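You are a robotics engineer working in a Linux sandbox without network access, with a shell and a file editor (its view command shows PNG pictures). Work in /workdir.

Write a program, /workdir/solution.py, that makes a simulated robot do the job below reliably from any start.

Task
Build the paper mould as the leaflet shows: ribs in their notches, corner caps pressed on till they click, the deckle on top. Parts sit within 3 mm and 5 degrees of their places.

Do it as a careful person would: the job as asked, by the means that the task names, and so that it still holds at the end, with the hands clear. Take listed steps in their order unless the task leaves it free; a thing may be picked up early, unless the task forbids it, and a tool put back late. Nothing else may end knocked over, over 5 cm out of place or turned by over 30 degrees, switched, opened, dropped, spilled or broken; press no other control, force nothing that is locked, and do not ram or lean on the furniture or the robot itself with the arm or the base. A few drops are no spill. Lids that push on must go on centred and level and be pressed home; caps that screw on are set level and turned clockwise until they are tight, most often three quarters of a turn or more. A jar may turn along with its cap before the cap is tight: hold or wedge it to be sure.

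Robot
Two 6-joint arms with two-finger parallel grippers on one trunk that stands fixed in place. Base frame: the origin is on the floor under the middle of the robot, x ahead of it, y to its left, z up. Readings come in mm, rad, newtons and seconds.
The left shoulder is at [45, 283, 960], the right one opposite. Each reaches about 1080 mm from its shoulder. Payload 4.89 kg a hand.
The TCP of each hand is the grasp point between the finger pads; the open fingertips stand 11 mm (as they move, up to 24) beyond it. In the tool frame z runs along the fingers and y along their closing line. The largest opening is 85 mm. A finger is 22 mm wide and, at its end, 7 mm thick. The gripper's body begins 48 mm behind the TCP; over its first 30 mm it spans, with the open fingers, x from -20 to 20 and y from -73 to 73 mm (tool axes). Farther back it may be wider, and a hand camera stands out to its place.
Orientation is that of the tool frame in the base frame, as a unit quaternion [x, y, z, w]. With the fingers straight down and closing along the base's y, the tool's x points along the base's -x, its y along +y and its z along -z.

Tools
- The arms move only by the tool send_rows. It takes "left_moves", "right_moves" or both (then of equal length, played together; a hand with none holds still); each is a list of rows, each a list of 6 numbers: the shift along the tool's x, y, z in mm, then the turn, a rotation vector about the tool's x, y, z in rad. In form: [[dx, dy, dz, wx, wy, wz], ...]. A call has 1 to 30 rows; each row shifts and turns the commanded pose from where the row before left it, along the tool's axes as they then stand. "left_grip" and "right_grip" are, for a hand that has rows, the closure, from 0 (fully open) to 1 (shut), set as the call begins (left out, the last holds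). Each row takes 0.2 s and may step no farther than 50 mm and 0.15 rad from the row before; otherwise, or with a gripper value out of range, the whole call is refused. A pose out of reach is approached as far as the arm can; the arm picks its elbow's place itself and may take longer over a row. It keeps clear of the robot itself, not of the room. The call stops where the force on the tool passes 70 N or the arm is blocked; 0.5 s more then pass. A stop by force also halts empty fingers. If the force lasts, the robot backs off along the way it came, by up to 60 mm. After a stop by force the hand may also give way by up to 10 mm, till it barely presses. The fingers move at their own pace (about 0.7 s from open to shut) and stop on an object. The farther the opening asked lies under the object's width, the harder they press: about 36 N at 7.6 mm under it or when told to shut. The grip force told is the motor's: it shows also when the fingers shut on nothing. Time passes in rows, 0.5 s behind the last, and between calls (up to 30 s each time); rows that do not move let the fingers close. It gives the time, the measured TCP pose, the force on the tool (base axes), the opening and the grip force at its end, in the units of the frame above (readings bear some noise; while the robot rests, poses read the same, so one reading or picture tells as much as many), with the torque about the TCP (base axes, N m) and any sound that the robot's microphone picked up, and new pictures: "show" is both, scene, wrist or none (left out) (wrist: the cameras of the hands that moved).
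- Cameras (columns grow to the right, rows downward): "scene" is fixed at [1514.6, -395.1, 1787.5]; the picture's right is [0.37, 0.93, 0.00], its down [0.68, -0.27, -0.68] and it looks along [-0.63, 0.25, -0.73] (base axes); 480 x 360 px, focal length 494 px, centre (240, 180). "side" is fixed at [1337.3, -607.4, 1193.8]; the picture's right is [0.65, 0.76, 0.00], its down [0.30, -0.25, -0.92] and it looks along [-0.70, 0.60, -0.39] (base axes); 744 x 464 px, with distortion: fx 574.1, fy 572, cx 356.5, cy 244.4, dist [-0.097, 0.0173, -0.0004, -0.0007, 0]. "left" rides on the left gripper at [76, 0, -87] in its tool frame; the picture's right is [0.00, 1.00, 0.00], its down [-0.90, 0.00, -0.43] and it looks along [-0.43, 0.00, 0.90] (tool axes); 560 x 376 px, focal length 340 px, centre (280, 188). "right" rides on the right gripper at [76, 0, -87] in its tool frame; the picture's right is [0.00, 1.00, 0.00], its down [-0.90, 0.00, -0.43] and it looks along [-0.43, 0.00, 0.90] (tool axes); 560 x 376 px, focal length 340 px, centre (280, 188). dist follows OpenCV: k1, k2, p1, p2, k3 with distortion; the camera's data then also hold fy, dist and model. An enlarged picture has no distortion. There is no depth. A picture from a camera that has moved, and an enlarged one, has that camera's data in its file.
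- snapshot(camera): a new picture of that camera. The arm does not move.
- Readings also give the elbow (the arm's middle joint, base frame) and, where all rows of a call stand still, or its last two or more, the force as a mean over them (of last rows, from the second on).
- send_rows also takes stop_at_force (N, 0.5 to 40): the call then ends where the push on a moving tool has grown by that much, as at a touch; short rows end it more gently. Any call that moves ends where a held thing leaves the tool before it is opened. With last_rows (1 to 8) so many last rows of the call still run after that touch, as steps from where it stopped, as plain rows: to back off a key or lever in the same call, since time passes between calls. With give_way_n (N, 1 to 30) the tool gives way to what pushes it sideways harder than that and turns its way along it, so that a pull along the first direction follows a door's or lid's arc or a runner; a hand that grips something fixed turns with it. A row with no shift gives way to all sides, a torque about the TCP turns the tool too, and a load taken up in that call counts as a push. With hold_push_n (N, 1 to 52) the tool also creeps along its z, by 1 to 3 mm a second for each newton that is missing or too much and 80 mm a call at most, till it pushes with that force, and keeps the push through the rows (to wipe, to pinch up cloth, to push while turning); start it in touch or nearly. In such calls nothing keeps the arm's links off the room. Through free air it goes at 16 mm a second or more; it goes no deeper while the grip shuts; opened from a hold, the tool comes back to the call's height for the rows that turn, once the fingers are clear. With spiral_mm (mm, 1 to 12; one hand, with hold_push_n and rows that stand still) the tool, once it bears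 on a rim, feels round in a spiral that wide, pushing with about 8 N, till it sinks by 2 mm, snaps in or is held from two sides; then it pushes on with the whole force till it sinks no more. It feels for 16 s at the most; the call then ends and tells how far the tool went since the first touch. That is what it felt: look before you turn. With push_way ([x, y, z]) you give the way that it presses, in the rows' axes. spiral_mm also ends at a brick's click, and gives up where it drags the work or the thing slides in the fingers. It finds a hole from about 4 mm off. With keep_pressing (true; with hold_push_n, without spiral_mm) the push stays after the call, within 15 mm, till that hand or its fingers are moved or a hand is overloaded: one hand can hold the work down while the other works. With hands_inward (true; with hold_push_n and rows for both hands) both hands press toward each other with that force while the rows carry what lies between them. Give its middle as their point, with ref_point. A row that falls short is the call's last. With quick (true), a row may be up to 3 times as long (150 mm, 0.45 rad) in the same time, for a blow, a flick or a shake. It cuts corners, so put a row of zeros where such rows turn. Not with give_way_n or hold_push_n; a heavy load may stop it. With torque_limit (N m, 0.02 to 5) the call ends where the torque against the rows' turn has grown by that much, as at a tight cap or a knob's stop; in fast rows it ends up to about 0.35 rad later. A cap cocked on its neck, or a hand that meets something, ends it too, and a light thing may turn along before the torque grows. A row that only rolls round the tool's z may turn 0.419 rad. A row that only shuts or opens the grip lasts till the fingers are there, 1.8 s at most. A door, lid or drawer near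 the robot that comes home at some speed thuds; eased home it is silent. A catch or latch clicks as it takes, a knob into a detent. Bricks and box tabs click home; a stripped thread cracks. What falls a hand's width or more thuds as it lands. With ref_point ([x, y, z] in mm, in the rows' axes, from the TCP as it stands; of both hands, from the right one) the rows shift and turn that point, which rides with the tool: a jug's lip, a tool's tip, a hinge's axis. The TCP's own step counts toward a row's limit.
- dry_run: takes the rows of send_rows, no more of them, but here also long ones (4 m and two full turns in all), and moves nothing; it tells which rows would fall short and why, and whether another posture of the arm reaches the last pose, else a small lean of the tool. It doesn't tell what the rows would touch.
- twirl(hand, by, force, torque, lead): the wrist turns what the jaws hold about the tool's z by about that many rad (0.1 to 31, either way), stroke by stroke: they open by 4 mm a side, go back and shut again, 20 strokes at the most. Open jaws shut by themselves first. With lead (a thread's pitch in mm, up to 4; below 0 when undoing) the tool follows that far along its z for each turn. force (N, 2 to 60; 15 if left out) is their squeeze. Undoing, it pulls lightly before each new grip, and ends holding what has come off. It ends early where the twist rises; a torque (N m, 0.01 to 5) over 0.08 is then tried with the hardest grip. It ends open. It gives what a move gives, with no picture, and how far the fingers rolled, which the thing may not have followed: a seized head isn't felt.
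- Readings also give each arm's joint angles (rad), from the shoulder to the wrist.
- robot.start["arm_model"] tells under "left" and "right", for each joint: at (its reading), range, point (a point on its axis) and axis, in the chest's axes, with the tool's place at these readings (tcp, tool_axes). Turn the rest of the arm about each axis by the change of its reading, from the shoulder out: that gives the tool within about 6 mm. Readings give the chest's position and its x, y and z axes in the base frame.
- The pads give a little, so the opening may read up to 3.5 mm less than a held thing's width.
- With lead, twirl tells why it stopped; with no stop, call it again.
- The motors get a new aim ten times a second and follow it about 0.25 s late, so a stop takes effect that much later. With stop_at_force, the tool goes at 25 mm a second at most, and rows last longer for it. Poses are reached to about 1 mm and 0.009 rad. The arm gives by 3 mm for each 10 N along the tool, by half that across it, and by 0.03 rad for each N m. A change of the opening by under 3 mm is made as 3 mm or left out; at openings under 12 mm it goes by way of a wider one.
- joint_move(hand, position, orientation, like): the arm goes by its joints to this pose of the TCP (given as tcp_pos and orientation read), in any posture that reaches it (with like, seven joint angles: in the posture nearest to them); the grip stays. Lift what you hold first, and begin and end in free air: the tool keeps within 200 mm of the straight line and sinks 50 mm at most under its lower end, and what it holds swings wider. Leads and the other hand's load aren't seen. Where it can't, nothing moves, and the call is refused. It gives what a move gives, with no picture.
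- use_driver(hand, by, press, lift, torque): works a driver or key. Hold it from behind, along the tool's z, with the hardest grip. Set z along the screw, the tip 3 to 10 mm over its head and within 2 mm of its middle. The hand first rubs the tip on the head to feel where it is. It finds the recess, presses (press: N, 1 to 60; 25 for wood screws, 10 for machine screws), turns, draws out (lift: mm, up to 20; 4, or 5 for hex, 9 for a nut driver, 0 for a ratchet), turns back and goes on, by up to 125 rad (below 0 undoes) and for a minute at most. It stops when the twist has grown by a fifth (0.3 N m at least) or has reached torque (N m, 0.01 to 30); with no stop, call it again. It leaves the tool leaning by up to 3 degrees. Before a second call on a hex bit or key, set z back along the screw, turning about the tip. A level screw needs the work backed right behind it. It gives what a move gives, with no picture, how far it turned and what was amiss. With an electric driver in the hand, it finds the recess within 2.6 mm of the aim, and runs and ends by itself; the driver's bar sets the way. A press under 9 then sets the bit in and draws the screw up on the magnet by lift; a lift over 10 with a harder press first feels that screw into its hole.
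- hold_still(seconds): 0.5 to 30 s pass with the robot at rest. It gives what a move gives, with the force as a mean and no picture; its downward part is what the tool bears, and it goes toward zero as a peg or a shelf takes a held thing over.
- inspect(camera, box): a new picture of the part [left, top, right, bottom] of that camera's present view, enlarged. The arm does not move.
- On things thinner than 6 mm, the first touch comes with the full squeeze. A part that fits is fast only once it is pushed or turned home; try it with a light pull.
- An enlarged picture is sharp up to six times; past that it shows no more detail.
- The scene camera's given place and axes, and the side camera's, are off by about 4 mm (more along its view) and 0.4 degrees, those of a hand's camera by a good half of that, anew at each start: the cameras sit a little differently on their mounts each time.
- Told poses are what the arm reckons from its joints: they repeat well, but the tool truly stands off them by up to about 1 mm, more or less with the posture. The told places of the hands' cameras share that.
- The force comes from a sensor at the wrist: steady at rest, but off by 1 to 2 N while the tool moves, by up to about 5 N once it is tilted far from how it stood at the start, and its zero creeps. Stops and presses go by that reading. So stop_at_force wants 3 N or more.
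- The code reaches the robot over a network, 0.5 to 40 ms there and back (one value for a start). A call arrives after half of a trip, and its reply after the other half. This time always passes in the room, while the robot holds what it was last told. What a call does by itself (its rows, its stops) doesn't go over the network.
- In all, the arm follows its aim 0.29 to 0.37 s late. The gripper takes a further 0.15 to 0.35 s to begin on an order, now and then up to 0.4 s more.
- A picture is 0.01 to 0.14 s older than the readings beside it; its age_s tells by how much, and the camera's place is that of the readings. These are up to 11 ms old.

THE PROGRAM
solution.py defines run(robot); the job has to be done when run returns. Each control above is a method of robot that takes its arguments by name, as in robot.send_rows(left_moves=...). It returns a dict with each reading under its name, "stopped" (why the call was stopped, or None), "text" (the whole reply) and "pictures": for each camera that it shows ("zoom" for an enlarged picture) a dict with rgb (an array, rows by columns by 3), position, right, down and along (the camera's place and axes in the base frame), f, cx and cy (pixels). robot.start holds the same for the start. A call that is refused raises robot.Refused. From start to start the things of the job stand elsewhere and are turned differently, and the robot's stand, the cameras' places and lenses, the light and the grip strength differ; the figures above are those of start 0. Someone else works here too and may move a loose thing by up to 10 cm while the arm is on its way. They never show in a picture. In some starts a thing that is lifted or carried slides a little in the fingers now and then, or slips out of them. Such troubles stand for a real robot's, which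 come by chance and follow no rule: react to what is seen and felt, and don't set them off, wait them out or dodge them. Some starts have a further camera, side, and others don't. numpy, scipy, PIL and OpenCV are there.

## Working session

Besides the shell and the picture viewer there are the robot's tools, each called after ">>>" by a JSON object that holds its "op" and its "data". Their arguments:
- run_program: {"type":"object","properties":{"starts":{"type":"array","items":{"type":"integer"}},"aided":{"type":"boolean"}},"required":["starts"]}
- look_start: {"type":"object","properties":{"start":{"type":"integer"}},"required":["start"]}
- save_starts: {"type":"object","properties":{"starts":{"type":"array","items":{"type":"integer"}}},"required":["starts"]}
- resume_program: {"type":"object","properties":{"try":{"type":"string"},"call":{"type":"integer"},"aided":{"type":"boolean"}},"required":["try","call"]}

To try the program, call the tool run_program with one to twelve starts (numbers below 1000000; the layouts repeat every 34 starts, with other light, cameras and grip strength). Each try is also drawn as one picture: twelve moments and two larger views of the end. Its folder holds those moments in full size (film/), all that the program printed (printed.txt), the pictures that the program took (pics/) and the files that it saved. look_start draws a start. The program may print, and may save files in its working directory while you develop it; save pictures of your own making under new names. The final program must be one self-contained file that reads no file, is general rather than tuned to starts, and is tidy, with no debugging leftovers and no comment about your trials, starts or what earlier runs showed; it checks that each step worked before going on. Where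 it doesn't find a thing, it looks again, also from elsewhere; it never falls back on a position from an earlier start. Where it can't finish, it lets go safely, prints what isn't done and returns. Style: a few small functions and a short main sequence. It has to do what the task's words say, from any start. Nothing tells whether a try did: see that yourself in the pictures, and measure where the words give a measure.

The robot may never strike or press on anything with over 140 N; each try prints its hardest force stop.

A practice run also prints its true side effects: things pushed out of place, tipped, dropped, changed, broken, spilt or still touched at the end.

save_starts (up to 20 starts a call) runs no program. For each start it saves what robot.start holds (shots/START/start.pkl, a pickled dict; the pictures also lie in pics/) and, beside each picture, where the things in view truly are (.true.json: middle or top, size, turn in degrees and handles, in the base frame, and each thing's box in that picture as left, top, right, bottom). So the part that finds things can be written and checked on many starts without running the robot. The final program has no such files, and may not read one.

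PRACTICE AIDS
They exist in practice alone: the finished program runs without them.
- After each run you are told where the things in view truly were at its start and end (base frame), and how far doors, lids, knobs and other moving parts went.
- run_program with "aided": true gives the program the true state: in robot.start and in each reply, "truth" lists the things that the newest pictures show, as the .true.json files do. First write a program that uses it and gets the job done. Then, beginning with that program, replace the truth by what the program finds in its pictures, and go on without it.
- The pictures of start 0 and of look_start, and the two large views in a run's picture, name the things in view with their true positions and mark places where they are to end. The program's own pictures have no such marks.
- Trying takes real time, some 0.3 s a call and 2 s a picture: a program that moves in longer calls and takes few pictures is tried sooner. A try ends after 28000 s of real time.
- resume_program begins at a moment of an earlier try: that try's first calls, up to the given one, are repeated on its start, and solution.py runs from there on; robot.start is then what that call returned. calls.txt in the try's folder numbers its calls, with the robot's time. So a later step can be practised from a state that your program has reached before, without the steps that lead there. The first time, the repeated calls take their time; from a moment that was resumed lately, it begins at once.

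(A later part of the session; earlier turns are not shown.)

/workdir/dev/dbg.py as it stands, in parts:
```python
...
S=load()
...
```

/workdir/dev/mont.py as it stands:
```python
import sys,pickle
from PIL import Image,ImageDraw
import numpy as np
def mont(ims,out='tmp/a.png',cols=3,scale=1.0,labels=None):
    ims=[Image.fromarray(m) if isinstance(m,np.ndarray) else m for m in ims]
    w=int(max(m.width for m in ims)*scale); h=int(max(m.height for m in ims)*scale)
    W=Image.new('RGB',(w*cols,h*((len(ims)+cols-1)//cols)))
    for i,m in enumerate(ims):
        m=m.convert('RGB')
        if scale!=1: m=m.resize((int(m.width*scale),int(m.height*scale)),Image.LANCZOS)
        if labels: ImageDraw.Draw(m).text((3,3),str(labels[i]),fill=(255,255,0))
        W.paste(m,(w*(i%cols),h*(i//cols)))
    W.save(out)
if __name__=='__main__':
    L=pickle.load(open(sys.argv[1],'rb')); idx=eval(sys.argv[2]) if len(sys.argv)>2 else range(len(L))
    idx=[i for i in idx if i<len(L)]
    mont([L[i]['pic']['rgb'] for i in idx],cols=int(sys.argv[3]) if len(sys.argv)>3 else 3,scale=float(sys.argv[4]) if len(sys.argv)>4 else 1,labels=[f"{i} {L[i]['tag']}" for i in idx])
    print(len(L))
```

View /workdir/tmp/a.png

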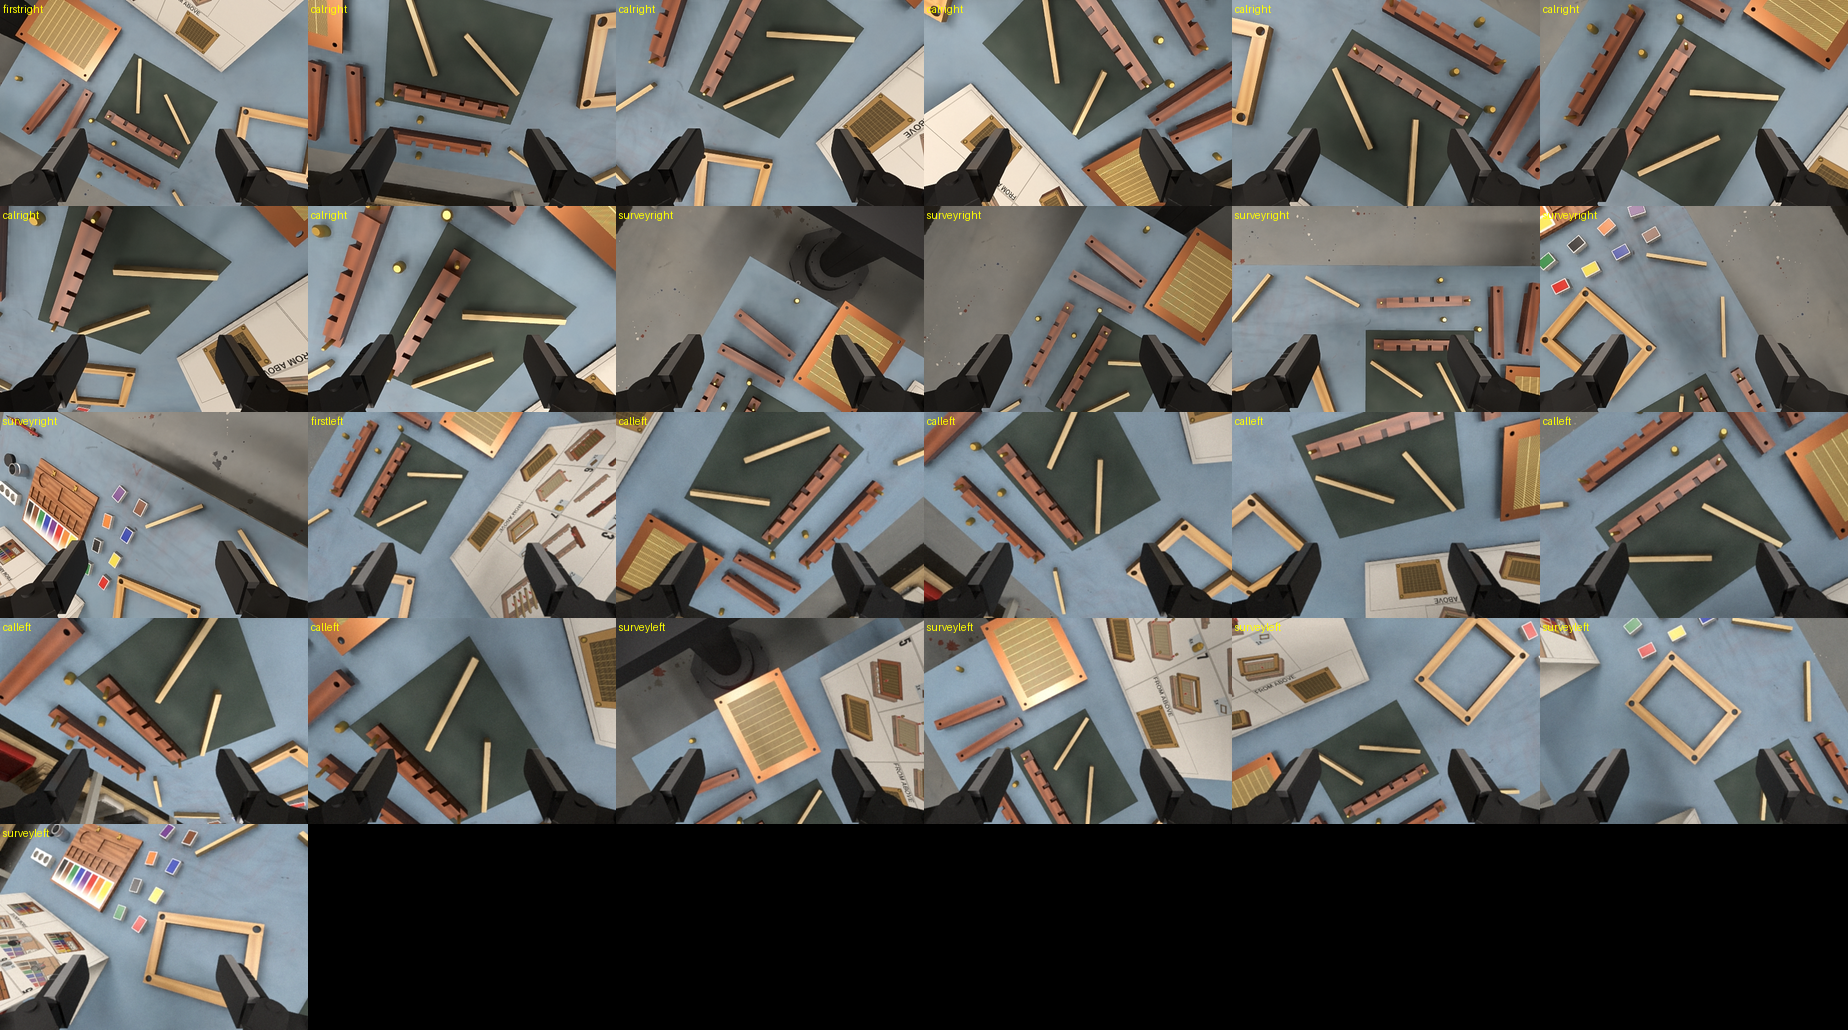

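>>> {"op": "run_program", "data": {"starts": [35,36,38,42,45,49,54,55,59,63,66,67], "aided": true}}

```text
start 35: the program ran to its end; ended at 99 s after 59 calls; force stops 0; side effects: none; picture: runs/010_start35/film.png
truly, at the start (base frame, mm): labelled side rail middle [611.0, -94.0, 758.0], turned -3.0 degrees; plain side rail middle [612.0, -145.0, 757.0], turned 179.0 degrees; end rail middle [449.0, -113.0, 751.0], turned -10.0 degrees; end rail middle [350.0, -101.0, 751.0], turned 173.0 degrees; mould rib middle [563.0, 44.0, 749.0], turned -7.0 degrees; mould rib middle [755.0, -114.0, 747.0], turned 0.0 degrees; mould rib middle [845.0, -93.0, 747.0], turned 1.0 degrees; mould rib middle [917.0, -133.0, 747.0], turned 157.0 degrees; wire screen middle [368.0, 120.0, 757.0], turned -4.0 degrees; deckle frame middle [861.0, 78.0, 746.0], turned 180.0 degrees; corner cap middle [548.0, -198.0, 748.0], turned -4.0 degrees; corner cap middle [400.0, -184.0, 748.0], turned 108.0 degrees; mould leaflet middle [593.0, 346.0, 873.0], turned 2.0 degrees
truly, at the end (base frame, mm): labelled side rail middle [611.0, -94.0, 758.0], turned -3.0 degrees; plain side rail middle [612.0, -145.0, 757.0], turned 179.0 degrees; end rail middle [449.0, -113.0, 751.0], turned -10.0 degrees; end rail middle [350.0, -101.0, 751.0], turned 173.0 degrees; mould rib middle [563.0, 44.0, 749.0], turned -7.0 degrees; mould rib middle [755.0, -114.0, 747.0], turned 0.0 degrees; mould rib middle [845.0, -93.0, 747.0], turned 1.0 degrees; mould rib middle [917.0, -133.0, 747.0], turned 157.0 degrees; wire screen middle [368.0, 120.0, 757.0], turned -4.0 degrees; deckle frame middle [861.0, 78.0, 746.0], turned 180.0 degrees; corner cap middle [354.0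, -209.0, 748.0], turned 105.0 degrees; corner cap middle [548.0, -198.0, 748.0], turned -4.0 degrees; corner cap middle [400.0, -184.0, 748.0], turned 108.0 degrees; mould leaflet middle [593.0, 346.0, 873.0], turned 2.0 degrees
off right [-1.519e+00 -2.630e-01 -5.300e-01 -1.000e-03 -3.000e-03 -1.000e-03] None
off right [-8.700e-02 -1.565e+00  7.150e-01  1.000e-03 -3.000e-03 -4.000e-03] None

start 36: the program ran to its end; ended at 98 s after 59 calls; force stops 0; side effects: none; picture: runs/010_start36/film.png
truly, at the start (base frame, mm): labelled side rail middle [701.0, -79.0, 759.0], turned -158.0 degrees; plain side rail middle [721.0, -181.0, 757.0], turned 169.0 degrees; end rail middle [619.0, 38.0, 753.0], turned -124.0 degrees; end rail middle [397.0, -73.0, 751.0], turned -10.0 degrees; mould rib middle [889.0, -114.0, 747.0], turned 3.0 degrees; mould rib middle [848.0, -131.0, 747.0], turned 0.0 degrees; mould rib middle [1029.0, -114.0, 747.0], turned 1.0 degrees; mould rib middle [950.0, -124.0, 747.0], turned -6.0 degrees; wire screen middle [380.0, 123.0, 757.0], turned -8.0 degrees; deckle frame middle [928.0, 101.0, 746.0], turned -165.0 degrees; corner cap middle [565.0, -157.0, 748.0], turned 177.0 degrees; corner cap middle [298.0, -133.0, 748.0], turned 88.0 degrees; corner cap middle [446.0, -192.0, 748.0], turned -87.0 degrees; corner cap middle [305.0, 2.0, 748.0], turned -43.0 degrees; mould leaflet middle [594.0, 338.0, 873.0], turned 1.0 degrees
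truly, at the end (base frame, mm): labelled side rail middle [701.0, -79.0, 759.0], turned -158.0 degrees; plain side rail middle [721.0, -181.0, 757.0], turned 169.0 degrees; end rail middle [619.0, 38.0, 753.0], turned -124.0 degrees; end rail middle [397.0, -73.0, 751.0], turned -10.0 degrees; mould rib middle [889.0, -114.0, 747.0], turned 3.0 degrees; mould rib middle [848.0, -131.0, 747.0], turned 0.0 degrees; mould rib middle [1029.0, -114.0, 747.0], turned 1.0 degrees; mould rib middle [950.0, -124.0, 747.0], turned -6.0 degrees; wire screen middle [380.0, 123.0, 757.0], turned -8.0 degrees; deckle frame middle [928.0, 101.0, 746.0], turned -165.0 degrees; corner cap middle [565.0, -157.0, 748.0], turned 177.0 degrees; corner cap middle [298.0, -133.0, 748.0], turned 88.0 degrees; corner cap middle [446.0, -192.0, 748.0], turned -87.0 degrees; corner cap middle [305.0, 2.0, 748.0], turned -43.0 degrees; mould leaflet middle [594.0, 338.0, 873.0], turned 1.0 degrees

start 38: the program ran to its end; ended at 92 s after 57 calls; force stops 0; side effects: none; picture: runs/010_start38/film.png
truly, at the start (base frame, mm): labelled side rail middle [689.0, 56.0, 759.0], turned -136.0 degrees; plain side rail middle [694.0, -254.0, 757.0], turned 1.0 degrees; end rail middle [704.0, -77.0, 753.0], turned -94.0 degrees; end rail middle [626.0, -163.0, 751.0], turned 89.0 degrees; mould rib middle [865.0, -192.0, 747.0], turned 12.0 degrees; mould rib middle [915.0, -192.0, 747.0], turned 5.0 degrees; mould rib middle [949.0, -186.0, 747.0], turned -1.0 degrees; mould rib middle [1053.0, -173.0, 747.0], turned -8.0 degrees; wire screen middle [420.0, 56.0, 757.0], turned 3.0 degrees; deckle frame middle [941.0, 47.0, 746.0], turned -1.0 degrees; corner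 cap middle [535.0, -89.0, 748.0], turned 52.0 degrees; corner cap middle [355.0, -229.0, 748.0], turned 109.0 degrees; corner cap middle [475.0, -169.0, 748.0], turned -23.0 degrees; corner cap middle [475.0, -137.0, 748.0], turned 53.0 degrees; mould leaflet middle [681.0, 273.0, 873.0], turned 0.0 degrees
truly, at the end (base frame, mm): labelled side rail middle [689.0, 56.0, 759.0], turned -136.0 degrees; plain side rail middle [694.0, -254.0, 757.0], turned 1.0 degrees; end rail middle [704.0, -77.0, 753.0], turned -94.0 degrees; end rail middle [626.0, -163.0, 751.0], turned 89.0 degrees; mould rib middle [865.0, -192.0, 747.0], turned 12.0 degrees; mould rib middle [915.0, -192.0, 747.0], turned 5.0 degrees; mould rib middle [949.0, -186.0, 747.0], turned -1.0 degrees; mould rib middle [1053.0, -173.0, 747.0], turned -8.0 degrees; wire screen middle [420.0, 56.0, 757.0], turned 3.0 degrees; deckle frame middle [941.0, 47.0, 746.0], turned -1.0 degrees; corner cap middle [535.0, -89.0, 748.0], turned 52.0 degrees; corner cap middle [355.0, -229.0, 748.0], turned 109.0 degrees; corner cap middle [475.0, -169.0, 748.0], turned -23.0 degrees; corner cap middle [475.0, -137.0, 748.0], turned 53.0 degrees
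off right [-1.576 -0.157 -0.558 -0.002  0.003 -0.007] None

start 42: the program ran to its end; ended at 89 s after 58 calls; force stops 0; side effects: none; picture: runs/010_start42/film.png
truly, at the start (base frame, mm): labelled side rail middle [672.0, -147.0, 758.0], turned 11.0 degrees; plain side rail middle [657.0, -234.0, 757.0], turned 18.0 degrees; end rail middle [426.0, -168.0, 751.0], turned 0.0 degrees; end rail middle [345.0, -164.0, 751.0], turned 16.0 degrees; mould rib middle [555.0, 44.0, 749.0], turned -137.0 degrees; mould rib middle [907.0, -250.0, 747.0], turned 90.0 degrees; mould rib middle [997.0, -139.0, 747.0], turned -175.0 degrees; mould rib middle [905.0, -154.0, 747.0], turned -56.0 degrees; wire screen middle [324.0, 21.0, 757.0], turned 1.0 degrees; deckle frame middle [882.0, 36.0, 746.0], turned -2.0 degrees; corner cap middle [473.0, -178.0, 748.0], turned -115.0 degrees; corner cap middle [287.0, -115.0, 748.0], turned 130.0 degrees; corner cap middle [239.0, -240.0, 748.0], turned 118.0 degrees; corner cap middle [467.0, -104.0, 748.0], turned -134.0 degrees; mould leaflet middle [617.0, 249.0, 873.0], turned -5.0 degrees
truly, at the end (base frame, mm): labelled side rail middle [672.0, -147.0, 758.0], turned 11.0 degrees; plain side rail middle [657.0, -234.0, 757.0], turned 18.0 degrees; end rail middle [426.0, -168.0, 751.0], turned 0.0 degrees; end rail middle [345.0, -164.0, 751.0], turned 16.0 degrees; mould rib middle [555.0, 44.0, 749.0], turned -137.0 degrees; mould rib middle [907.0, -250.0, 747.0], turned 90.0 degrees; mould rib middle [997.0, -139.0, 747.0], turned -175.0 degrees; mould rib middle [905.0, -154.0, 747.0], turned -56.0 degrees; wire screen middle [324.0, 21.0, 757.0], turned 1.0 degrees;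 deckle frame middle [882.0, 36.0, 746.0], turned -2.0 degrees; corner cap middle [473.0, -178.0, 748.0], turned -115.0 degrees; corner cap middle [287.0, -115.0, 748.0], turned 130.0 degrees; corner cap middle [239.0, -240.0, 748.0], turned 118.0 degrees; corner cap middle [467.0, -104.0, 748.0], turned -134.0 degrees

start 45: the program ran to its end; ended at 91 s after 57 calls; force stops 0; side effects: none; picture: runs/010_start45/film.png
truly, at the start (base frame, mm): labelled side rail middle [628.0, 15.0, 759.0], turned -9.0 degrees; plain side rail middle [706.0, -120.0, 757.0], turned 174.0 degrees; end rail middle [485.0, -53.0, 751.0], turned -3.0 degrees; end rail middle [386.0, -64.0, 751.0], turned -2.0 degrees; mould rib middle [727.0, -44.0, 747.0], turned 83.0 degrees; mould rib middle [576.0, 85.0, 749.0], turned -109.0 degrees; mould rib middle [790.0, 157.0, 748.0], turned 167.0 degrees; mould rib middle [699.0, 154.0, 749.0], turned 148.0 degrees; wire screen middle [411.0, 151.0, 757.0], turned 1.0 degrees; deckle frame middle [949.0, 21.0, 746.0], turned 66.0 degrees; corner cap middle [536.0, -70.0, 748.0], turned 27.0 degrees; corner cap middle [328.0, -164.0, 748.0], turned -91.0 degrees; corner cap middle [625.0, -63.0, 748.0], turned -131.0 degrees; corner cap middle [432.0, -41.0, 748.0], turned -172.0 degrees; mould leaflet middle [595.0, 359.0, 873.0], turned -4.0 degrees
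truly, at the end (base frame, mm): labelled side rail middle [628.0, 15.0, 759.0], turned -9.0 degrees; plain side rail middle [706.0, -120.0, 757.0], turned 174.0 degrees; end rail middle [485.0, -53.0, 751.0], turned -3.0 degrees; end rail middle [386.0, -64.0, 751.0], turned -2.0 degrees; mould rib middle [727.0, -44.0, 747.0], turned 83.0 degrees; mould rib middle [576.0, 85.0, 749.0], turned -109.0 degrees; mould rib middle [790.0, 157.0, 748.0], turned 167.0 degrees; mould rib middle [699.0, 154.0, 749.0], turned 148.0 degrees; wire screen middle [411.0, 151.0, 757.0], turned 1.0 degrees; deckle frame middle [949.0, 21.0, 746.0], turned 66.0 degrees; corner cap middle [536.0, -70.0, 748.0], turned 27.0 degrees; corner cap middle [328.0, -164.0, 748.0], turned -91.0 degrees; corner cap middle [625.0, -63.0, 748.0], turned -131.0 degrees; corner cap middle [432.0, -41.0, 748.0], turned -172.0 degrees; mould leaflet middle [595.0, 359.0, 873.0], turned -4.0 degrees
off left [ 0.29  -0.971 -1.653  0.003 -0.006 -0.   ] None
off left [-2.010e-01  6.010e-01 -1.687e+00 -3.000e-03 -1.000e-03 -4.000e-03] None
off left [ 2.3e+00 -7.0e-01 -1.2e+00  4.0e-03  4.0e-03 -2.0e-03] None

start 49: the program ran to its end; ended at 91 s after 58 calls; force stops 0; side effects: none; picture: runs/010_start49/film.png
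truly, at the start (base frame, mm): labelled side rail middle [604.0, -144.0, 759.0], turned 0.0 degrees; plain side rail middle [573.0, -229.0, 757.0], turned -164.0 degrees; end rail middle [416.0, -205.0, 751.0], turned -1.0 degrees; end rail middle [327.0, -193.0, 751.0], turned -9.0 degrees; mould rib middle [598.0, -60.0, 749.0], turned -99.0 degrees; mould rib middle [956.0, 23.0, 747.0], turned 170.0 degrees; mould rib middle [847.0, -200.0, 747.0], turned 23.0 degrees; mould rib middle [1013.0, -164.0, 747.0], turned -8.0 degrees; wire screen middle [351.0, 4.0, 757.0], turned -4.0 degrees; deckle frame middle [782.0, 1.0, 748.0], turned 96.0 degrees; corner cap middle [574.0, -294.0, 748.0], turned -35.0 degrees; corner cap middle [326.0, -301.0, 748.0], turned 19.0 degrees; corner cap middle [608.0, 64.0, 748.0], turned -3.0 degrees; corner cap middle [500.0, -95.0, 750.0], turned 32.0 degrees; mould leaflet middle [664.0, 237.0, 873.0], turned 2.0 degrees
truly, at the end (base frame, mm): labelled side rail middle [604.0, -144.0, 759.0], turned 0.0 degrees; plain side rail middle [573.0, -229.0, 757.0], turned -164.0 degrees; end rail middle [416.0, -205.0, 751.0], turned -1.0 degrees; end rail middle [327.0, -193.0, 751.0], turned -9.0 degrees; mould rib middle [598.0, -60.0, 749.0], turned -99.0 degrees; mould rib middle [956.0, 23.0, 747.0], turned 170.0 degrees; mould rib middle [847.0, -200.0, 747.0], turned 23.0 degrees; mould rib middle [1013.0, -164.0, 747.0], turned -8.0 degrees; wire screen middle [351.0, 4.0, 757.0], turned -4.0 degrees; deckle frame middle [782.0, 1.0, 748.0], turned 96.0 degrees; corner cap middle [574.0, -294.0, 748.0], turned -35.0 degrees; corner cap middle [326.0, -301.0, 748.0], turned 19.0 degrees; corner cap middle [608.0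, 64.0, 748.0], turned -3.0 degrees; corner cap middle [500.0, -95.0, 750.0], turned 32.0 degrees
off left [-0.4   -1.     1.6    0.002 -0.004 -0.004] None

start 54: the program ran to its end; ended at 95 s after 57 calls; force stops 0; side effects: none; picture: runs/010_start54/film.png
truly, at the start (base frame, mm): labelled side rail middle [711.0, 124.0, 759.0], turned 94.0 degrees; plain side rail middle [663.0, -81.0, 758.0], turned -142.0 degrees; end rail middle [530.0, -63.0, 751.0], turned -7.0 degrees; end rail middle [469.0, -37.0, 751.0], turned -1.0 degrees; mould rib middle [882.0, -78.0, 747.0], turned 48.0 degrees; mould rib middle [627.0, 86.0, 749.0], turned -162.0 degrees; mould rib middle [780.0, 76.0, 749.0], turned -13.0 degrees; mould rib middle [1047.0, -88.0, 747.0], turned 123.0 degrees; wire screen middle [432.0, 149.0, 757.0], turned 4.0 degrees; deckle frame middle [977.0, 136.0, 746.0], turned -32.0 degrees; corner cap middle [406.0, -76.0, 748.0], turned -138.0 degrees; corner cap middle [337.0, -143.0, 748.0], turned 37.0 degrees; corner cap middle [468.0, -162.0, 748.0], turned 155.0 degrees; corner cap middle [339.0, 1.0, 748.0], turned -121.0 degrees; mould leaflet middle [774.0, 383.0, 873.0], turned -2.0 degrees
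truly, at the end (base frame, mm): labelled side rail middle [711.0, 124.0, 759.0], turned 94.0 degrees; plain side rail middle [663.0, -81.0, 758.0], turned -142.0 degrees; end rail middle [530.0, -63.0, 751.0], turned -7.0 degrees; end rail middle [469.0, -37.0, 751.0], turned -1.0 degrees; mould rib middle [882.0, -78.0, 747.0], turned 48.0 degrees; mould rib middle [627.0, 86.0, 749.0], turned -162.0 degrees; mould rib middle [780.0, 76.0, 749.0], turned -13.0 degrees; mould rib middle [1047.0, -88.0, 747.0], turned 123.0 degrees; wire screen middle [432.0, 149.0, 757.0], turned 4.0 degrees; deckle frame middle [977.0, 136.0, 746.0], turned -32.0 degrees; corner cap middle [406.0, -76.0, 748.0], turned -138.0 degrees; corner cap middle [337.0, -143.0, 748.0], turned 37.0 degrees; corner cap middle [468.0, -162.0, 748.0], turned 155.0 degrees; corner cap middle [339.0, 1.0, 748.0], turned -121.0 degrees
off right [ 1.535 -0.53  -0.667  0.004 -0.006 -0.004] None
off right [-6.070e-01 -1.756e+00  2.030e-01  3.000e-03  0.000e+00  1.000e-03] None
off left [ 1.2e+00 -2.1e+00  8.0e-01  2.0e-03 -6.0e-03 -8.0e-03] None

start 55: the program ran to its end; ended at 87 s after 58 calls; force stops 0; side effects: none; picture: runs/010_start55/film.png
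truly, at the start (base frame, mm): labelled side rail middle [620.0, -163.0, 757.0], turned 180.0 degrees; plain side rail middle [613.0, -205.0, 757.0], turned -178.0 degrees; end rail middle [355.0, -109.0, 751.0], turned 111.0 degrees; end rail middle [514.0, 21.0, 753.0], turned 5.0 degrees; mould rib middle [798.0, -191.0, 747.0], turned -170.0 degrees; mould rib middle [618.0, -21.0, 749.0], turned 124.0 degrees; mould rib middle [993.0, -107.0, 747.0], turned 6.0 degrees; mould rib middle [941.0, 103.0, 747.0], turned 18.0 degrees; wire screen middle [319.0, 69.0, 757.0], turned 19.0 degrees; deckle frame middle [812.0, 33.0, 746.0], turned 88.0 degrees; corner cap middle [554.0, -244.0, 748.0], turned 28.0 degrees; corner cap middle [249.0, -159.0, 748.0], turned 84.0 degrees; corner cap middle [461.0, -245.0, 748.0], turned -18.0 degrees; corner cap middle [364.0, -247.0, 748.0], turned -23.0 degrees; mould leaflet middle [658.0, 304.0, 873.0], turned 1.0 degrees; wire rest middle [319.0, 69.0, 748.0], turned 19.0 degrees
truly, at the end (base frame, mm): labelled side rail middle [620.0, -163.0, 757.0], turned 180.0 degrees; plain side rail middle [613.0, -205.0, 757.0], turned -178.0 degrees; end rail middle [355.0, -109.0, 751.0], turned 111.0 degrees; end rail middle [514.0, 21.0, 753.0], turned 5.0 degrees; mould rib middle [798.0, -191.0, 747.0], turned -170.0 degrees; mould rib middle [618.0, -21.0, 749.0], turned 124.0 degrees; mould rib middle [993.0, -107.0, 747.0], turned 6.0 degrees; mould rib middle [941.0, 103.0, 747.0], turned 18.0 degrees; wire screen middle [319.0, 69.0, 757.0], turned 19.0 degrees; deckle frame middle [812.0, 33.0, 746.0], turned 88.0 degrees; corner cap middle [554.0, -244.0, 748.0], turned 28.0 degrees; corner cap middle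 [249.0, -159.0, 748.0], turned 84.0 degrees; corner cap middle [461.0, -245.0, 748.0], turned -18.0 degrees; corner cap middle [364.0, -247.0, 748.0], turned -23.0 degrees
off left [ 1.5   -1.8    1.    -0.002 -0.008 -0.002] None

start 59: the program ran to its end; ended at 98 s after 59 calls; force stops 0; side effects: none; picture: runs/010_start59/film.png
truly, at the start (base frame, mm): labelled side rail middle [574.0, -13.0, 759.0], turned -83.0 degrees; plain side rail middle [709.0, -130.0, 758.0], turned -135.0 degrees; end rail middle [471.0, -104.0, 751.0], turned 2.0 degrees; end rail middle [426.0, -125.0, 751.0], turned -3.0 degrees; mould rib middle [820.0, -119.0, 747.0], turned 1.0 degrees; mould rib middle [890.0, -139.0, 747.0], turned 32.0 degrees; mould rib middle [916.0, 123.0, 747.0], turned -167.0 degrees; mould rib middle [1027.0, -143.0, 747.0], turned 140.0 degrees; wire screen middle [395.0, 83.0, 757.0], turned 6.0 degrees; deckle frame middle [727.0, 85.0, 748.0], turned -176.0 degrees; corner cap middle [550.0, -198.0, 748.0], turned 164.0 degrees; corner cap middle [538.0, -160.0, 748.0], turned 116.0 degrees; corner cap middle [350.0, -119.0, 748.0], turned -79.0 degrees; corner cap middle [334.0, -158.0, 748.0], turned 134.0 degrees; mould leaflet middle [647.0, 307.0, 873.0], turned -1.0 degrees
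truly, at the end (base frame, mm): labelled side rail middle [574.0, -13.0, 759.0], turned -83.0 degrees; plain side rail middle [709.0, -130.0, 758.0], turned -135.0 degrees; end rail middle [471.0, -104.0, 751.0], turned 2.0 degrees; end rail middle [426.0, -125.0, 751.0], turned -3.0 degrees; mould rib middle [820.0, -119.0, 747.0], turned 1.0 degrees; mould rib middle [890.0, -139.0, 747.0], turned 32.0 degrees; mould rib middle [916.0, 123.0, 747.0], turned -167.0 degrees; mould rib middle [1027.0, -143.0, 747.0], turned 140.0 degrees; wire screen middle [395.0, 83.0, 757.0], turned 6.0 degrees; deckle frame middle [727.0, 85.0, 748.0], turned -176.0 degrees; corner cap middle [550.0, -198.0, 748.0], turned 164.0 degrees; corner cap middle [538.0, -160.0, 748.0], turned 116.0 degrees; corner cap middle [334.0, -158.0, 748.0], turned 134.0 degrees
off right [-1.503e+00  1.441e+00 -3.570e-01  1.000e-03 -1.000e-03  1.000e-03] None
off right [-1.887e+00 -8.820e-01 -8.700e-01 -2.000e-03 -1.000e-03 -5.000e-03] None
off right [ 1.705e+00 -1.600e-01  1.310e-01  3.000e-03  1.000e-03 -1.000e-03] None
off right [-3.300e-02 -2.285e+00  1.350e-01  1.000e-03  3.000e-03 -4.000e-03] None

start 63: the program ran to its end; ended at 87 s after 58 calls; force stops 0; side effects: none; picture: runs/010_start63/film.png
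truly, at the start (base frame, mm): labelled side rail middle [600.0, -210.0, 757.0], turned 2.0 degrees; plain side rail middle [631.0, -256.0, 757.0], turned -177.0 degrees; end rail middle [531.0, -19.0, 753.0], turned -174.0 degrees; end rail middle [342.0, -298.0, 751.0], turned -87.0 degrees; mould rib middle [600.0, -145.0, 749.0], turned -104.0 degrees; mould rib middle [688.0, -298.0, 747.0], turned -87.0 degrees; mould rib middle [958.0, -246.0, 747.0], turned 90.0 degrees; mould rib middle [802.0, -196.0, 747.0], turned 38.0 degrees; wire screen middle [337.0, 1.0, 757.0], turned 3.0 degrees; deckle frame middle [895.0, 14.0, 746.0], turned 179.0 degrees; mould leaflet middle [681.0, 225.0, 873.0], turned -2.0 degrees
truly, at the end (base frame, mm): labelled side rail middle [600.0, -210.0, 757.0], turned 2.0 degrees; plain side rail middle [631.0, -256.0, 757.0], turned -177.0 degrees; end rail middle [531.0, -19.0, 753.0], turned -174.0 degrees; end rail middle [342.0, -298.0, 751.0], turned -87.0 degrees; mould rib middle [600.0, -145.0, 749.0], turned -104.0 degrees; mould rib middle [688.0, -298.0, 747.0], turned -87.0 degrees; mould rib middle [958.0, -246.0, 747.0], turned 90.0 degrees; mould rib middle [802.0, -196.0, 747.0], turned 38.0 degrees; wire screen middle [337.0, 1.0, 757.0], turned 3.0 degrees; deckle frame middle [895.0, 14.0, 746.0], turned 179.0 degrees; corner cap middle [361.0, -215.0, 748.0], turned 79.0 degrees; corner cap middle [454.0, -210.0, 748.0], turned -25.0 degrees; corner cap middle [268.0, -176.0, 748.0], turned 118.0 degrees; corner cap middle [329.0, -226.0, 748.0], turned 91.0 degrees

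start 66: the program ran to its end; ended at 94 s after 57 calls; force stops 0; side effects: none; picture: runs/010_start66/film.png
truly, at the start (base frame, mm): labelled side rail middle [633.0, -83.0, 759.0], turned -178.0 degrees; plain side rail middle [714.0, -152.0, 757.0], turned -179.0 degrees; end rail middle [471.0, -123.0, 751.0], turned 6.0 degrees; end rail middle [687.0, 6.0, 753.0], turned -65.0 degrees; mould rib middle [1018.0, -133.0, 747.0], turned -7.0 degrees; mould rib middle [854.0, -69.0, 747.0], turned -67.0 degrees; mould rib middle [842.0, -207.0, 747.0], turned -106.0 degrees; mould rib middle [953.0, -121.0, 747.0], turned -13.0 degrees; wire screen middle [451.0, 87.0, 757.0], turned -6.0 degrees; deckle frame middle [937.0, 69.0, 746.0], turned 6.0 degrees; corner cap middle [311.0, -48.0, 748.0], turned 34.0 degrees; corner cap middle [411.0, -132.0, 748.0], turned -32.0 degrees; corner cap middle [419.0, -96.0, 748.0], turned -177.0 degrees; corner cap middle [345.0, -163.0, 748.0], turned 23.0 degrees; mould leaflet middle [763.0, 332.0, 873.0], turned 5.0 degrees
truly, at the end (base frame, mm): labelled side rail middle [633.0, -83.0, 759.0], turned -178.0 degrees; plain side rail middle [714.0, -152.0, 757.0], turned -179.0 degrees; end rail middle [471.0, -123.0, 751.0], turned 6.0 degrees; end rail middle [687.0, 6.0, 753.0], turned -65.0 degrees; mould rib middle [1018.0, -133.0, 747.0], turned -7.0 degrees; mould rib middle [854.0, -69.0, 747.0], turned -67.0 degrees; mould rib middle [842.0, -207.0, 747.0], turned -106.0 degrees; mould rib middle [953.0, -121.0, 747.0], turned -13.0 degrees; wire screen middle [451.0, 87.0, 757.0], turned -6.0 degrees; deckle frame middle [937.0, 69.0, 746.0], turned 6.0 degrees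; corner cap middle [311.0, -48.0, 748.0], turned 34.0 degrees; corner cap middle [411.0, -132.0, 748.0], turned -32.0 degrees; corner cap middle [419.0, -96.0, 748.0], turned -177.0 degrees; corner cap middle [345.0, -163.0, 748.0], turned 23.0 degrees
off left [ 8.800e-02 -1.579e+00 -6.070e-01  5.000e-03 -1.000e-03  2.000e-03] None

start 67: the program ran to its end; ended at 92 s after 57 calls; force stops 0; side effects: none; picture: runs/010_start67/film.png
truly, at the start (base frame, mm): labelled side rail middle [649.0, -47.0, 759.0], turned -2.0 degrees; plain side rail middle [618.0, -155.0, 757.0], turned 177.0 degrees; end rail middle [464.0, -120.0, 751.0], turned 1.0 degrees; end rail middle [425.0, -108.0, 751.0], turned 0.0 degrees; mould rib middle [815.0, -116.0, 747.0], turned -176.0 degrees; mould rib middle [849.0, -113.0, 747.0], turned -3.0 degrees; mould rib middle [970.0, -80.0, 747.0], turned 144.0 degrees; mould rib middle [665.0, 58.0, 749.0], turned -122.0 degrees; wire screen middle [438.0, 82.0, 757.0], turned 3.0 degrees; deckle frame middle [918.0, 119.0, 746.0], turned -23.0 degrees; corner cap middle [718.0, -97.0, 748.0], turned -44.0 degrees; corner cap middle [520.0, -106.0, 748.0], turned 9.0 degrees; corner cap middle [382.0, -180.0, 748.0], turned -62.0 degrees; mould leaflet middle [558.0, 294.0, 873.0], turned 1.0 degrees
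truly, at the end (base frame, mm): labelled side rail middle [649.0, -47.0, 759.0], turned -2.0 degrees; plain side rail middle [618.0, -155.0, 757.0], turned 177.0 degrees; end rail middle [464.0, -120.0, 751.0], turned 1.0 degrees; end rail middle [425.0, -108.0, 751.0], turned 0.0 degrees; mould rib middle [815.0, -116.0, 747.0], turned -176.0 degrees; mould rib middle [849.0, -113.0, 747.0], turned -3.0 degrees; mould rib middle [970.0, -80.0, 747.0], turned 144.0 degrees; mould rib middle [665.0, 58.0, 749.0], turned -122.0 degrees; wire screen middle [438.0, 82.0, 757.0], turned 3.0 degrees; deckle frame middle [918.0, 119.0, 746.0], turned -23.0 degrees; corner cap middle [718.0, -97.0, 748.0], turned -44.0 degrees; corner cap middle [520.0, -106.0, 748.0], turned 9.0 degrees; corner cap middle [382.0, -180.0, 748.0], turned -62.0 degrees; corner cap middle [376.0, -126.0, 748.0], turned 97.0 degrees; mould leaflet middle [558.0, 294.0, 873.0], turned 1.0 degrees
```

```bash
cd /workdir; ls runs; du -sh runs; df -h . | tail -1
```

```text
003_start4
004_start4
005_start0
006_start0
007_start0
008_start0
009_start3
010_start35
010_start36
010_start38
010_start42
010_start45
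010_start49
010_start54
010_start55
010_start59
010_start63
010_start66
010_start67
460M	runs
/dev/vda        252G  2.0G   80G   3% /
```

```bash
cd /workdir && ls -la . src dev runs | head -100
```

```text
.:
total 68
drwxr-xr-x  9 agent agent  4096 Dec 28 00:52 .
drwxr-xr-x 22 root  root   4096 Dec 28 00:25 ..
drwxr-xr-x  2 agent agent  4096 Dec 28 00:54 dev
drwxr-xr-x  2 agent agent  4096 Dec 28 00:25 pics
drwxr-xr-x 21 agent agent  4096 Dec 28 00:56 runs
drwxr-xr-x 36 agent agent  4096 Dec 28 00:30 shots
-rw-r--r--  1 agent agent 24960 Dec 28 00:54 solution.py
drwxr-xr-x  2 agent agent  4096 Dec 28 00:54 src
drwxr-xr-x  3 agent agent  4096 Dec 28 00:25 start0
drwxr-xr-x  2 agent agent  4096 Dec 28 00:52 tmp

dev:
total 48
drwxr-xr-x 2 agent agent 4096 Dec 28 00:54 .
drwxr-xr-x 9 agent agent 4096 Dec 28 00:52 ..
-rw-r--r-- 1 agent agent 2715 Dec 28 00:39 base.py
-rw-r--r-- 1 agent agent 1203 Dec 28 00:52 dbg.py
-rw-r--r-- 1 agent agent 1006 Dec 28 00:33 mont.py
-rw-r--r-- 1 agent agent 1678 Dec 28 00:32 p1.py
-rw-r--r-- 1 agent agent 2647 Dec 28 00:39 p2.py
-rw-r--r-- 1 agent agent 1100 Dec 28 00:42 p3.py
-rw-r--r-- 1 agent agent  871 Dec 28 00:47 p4.py
-rw-r--r-- 1 agent agent 2020 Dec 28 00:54 p5.py
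-rw-r--r-- 1 agent agent  625 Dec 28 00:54 rec.py
-rw-r--r-- 1 agent agent 1038 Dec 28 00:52 t1.py

runs:
total 84
drwxr-xr-x 21 agent agent 4096 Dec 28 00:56 .
drwxr-xr-x  9 agent agent 4096 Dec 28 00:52 ..
drwxr-xr-x  4 agent agent 4096 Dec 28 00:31 003_start4
drwxr-xr-x  3 agent agent 4096 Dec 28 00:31 004_start4
drwxr-xr-x  4 agent agent 4096 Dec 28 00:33 005_start0
drwxr-xr-x  4 agent agent 4096 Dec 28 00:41 006_start0
drwxr-xr-x  4 agent agent 4096 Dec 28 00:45 007_start0
drwxr-xr-x  4 agent agent 4096 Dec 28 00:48 008_start0
drwxr-xr-x  4 agent agent 4096 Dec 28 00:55 009_start3
drwxr-xr-x  4 agent agent 4096 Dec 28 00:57 010_start35
drwxr-xr-x  4 agent agent 4096 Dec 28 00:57 010_start36
drwxr-xr-x  4 agent agent 4096 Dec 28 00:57 010_start38
drwxr-xr-x  4 agent agent 4096 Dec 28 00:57 010_start42
drwxr-xr-x  4 agent agent 4096 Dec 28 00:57 010_start45
drwxr-xr-x  4 agent agent 4096 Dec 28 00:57 010_start49
drwxr-xr-x  4 agent agent 4096 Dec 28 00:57 010_start54
drwxr-xr-x  4 agent agent 4096 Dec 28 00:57 010_start55
drwxr-xr-x  4 agent agent 4096 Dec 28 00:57 010_start59
drwxr-xr-x  4 agent agent 4096 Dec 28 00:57 010_start63
drwxr-xr-x  4 agent agent 4096 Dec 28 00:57 010_start66
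drwxr-xr-x  4 agent agent 4096 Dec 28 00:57 010_start67

src:
total 36
drwxr-xr-x 2 agent agent 4096 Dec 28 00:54 .
drwxr-xr-x 9 agent agent 4096 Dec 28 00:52 ..
-rw-r--r-- 1 agent agent 7029 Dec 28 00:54 a_geom.py
-rw-r--r-- 1 agent agent 7426 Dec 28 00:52 b_fit.py
-rw-r--r-- 1 agent agent 8485 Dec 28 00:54 c_arm.py
```

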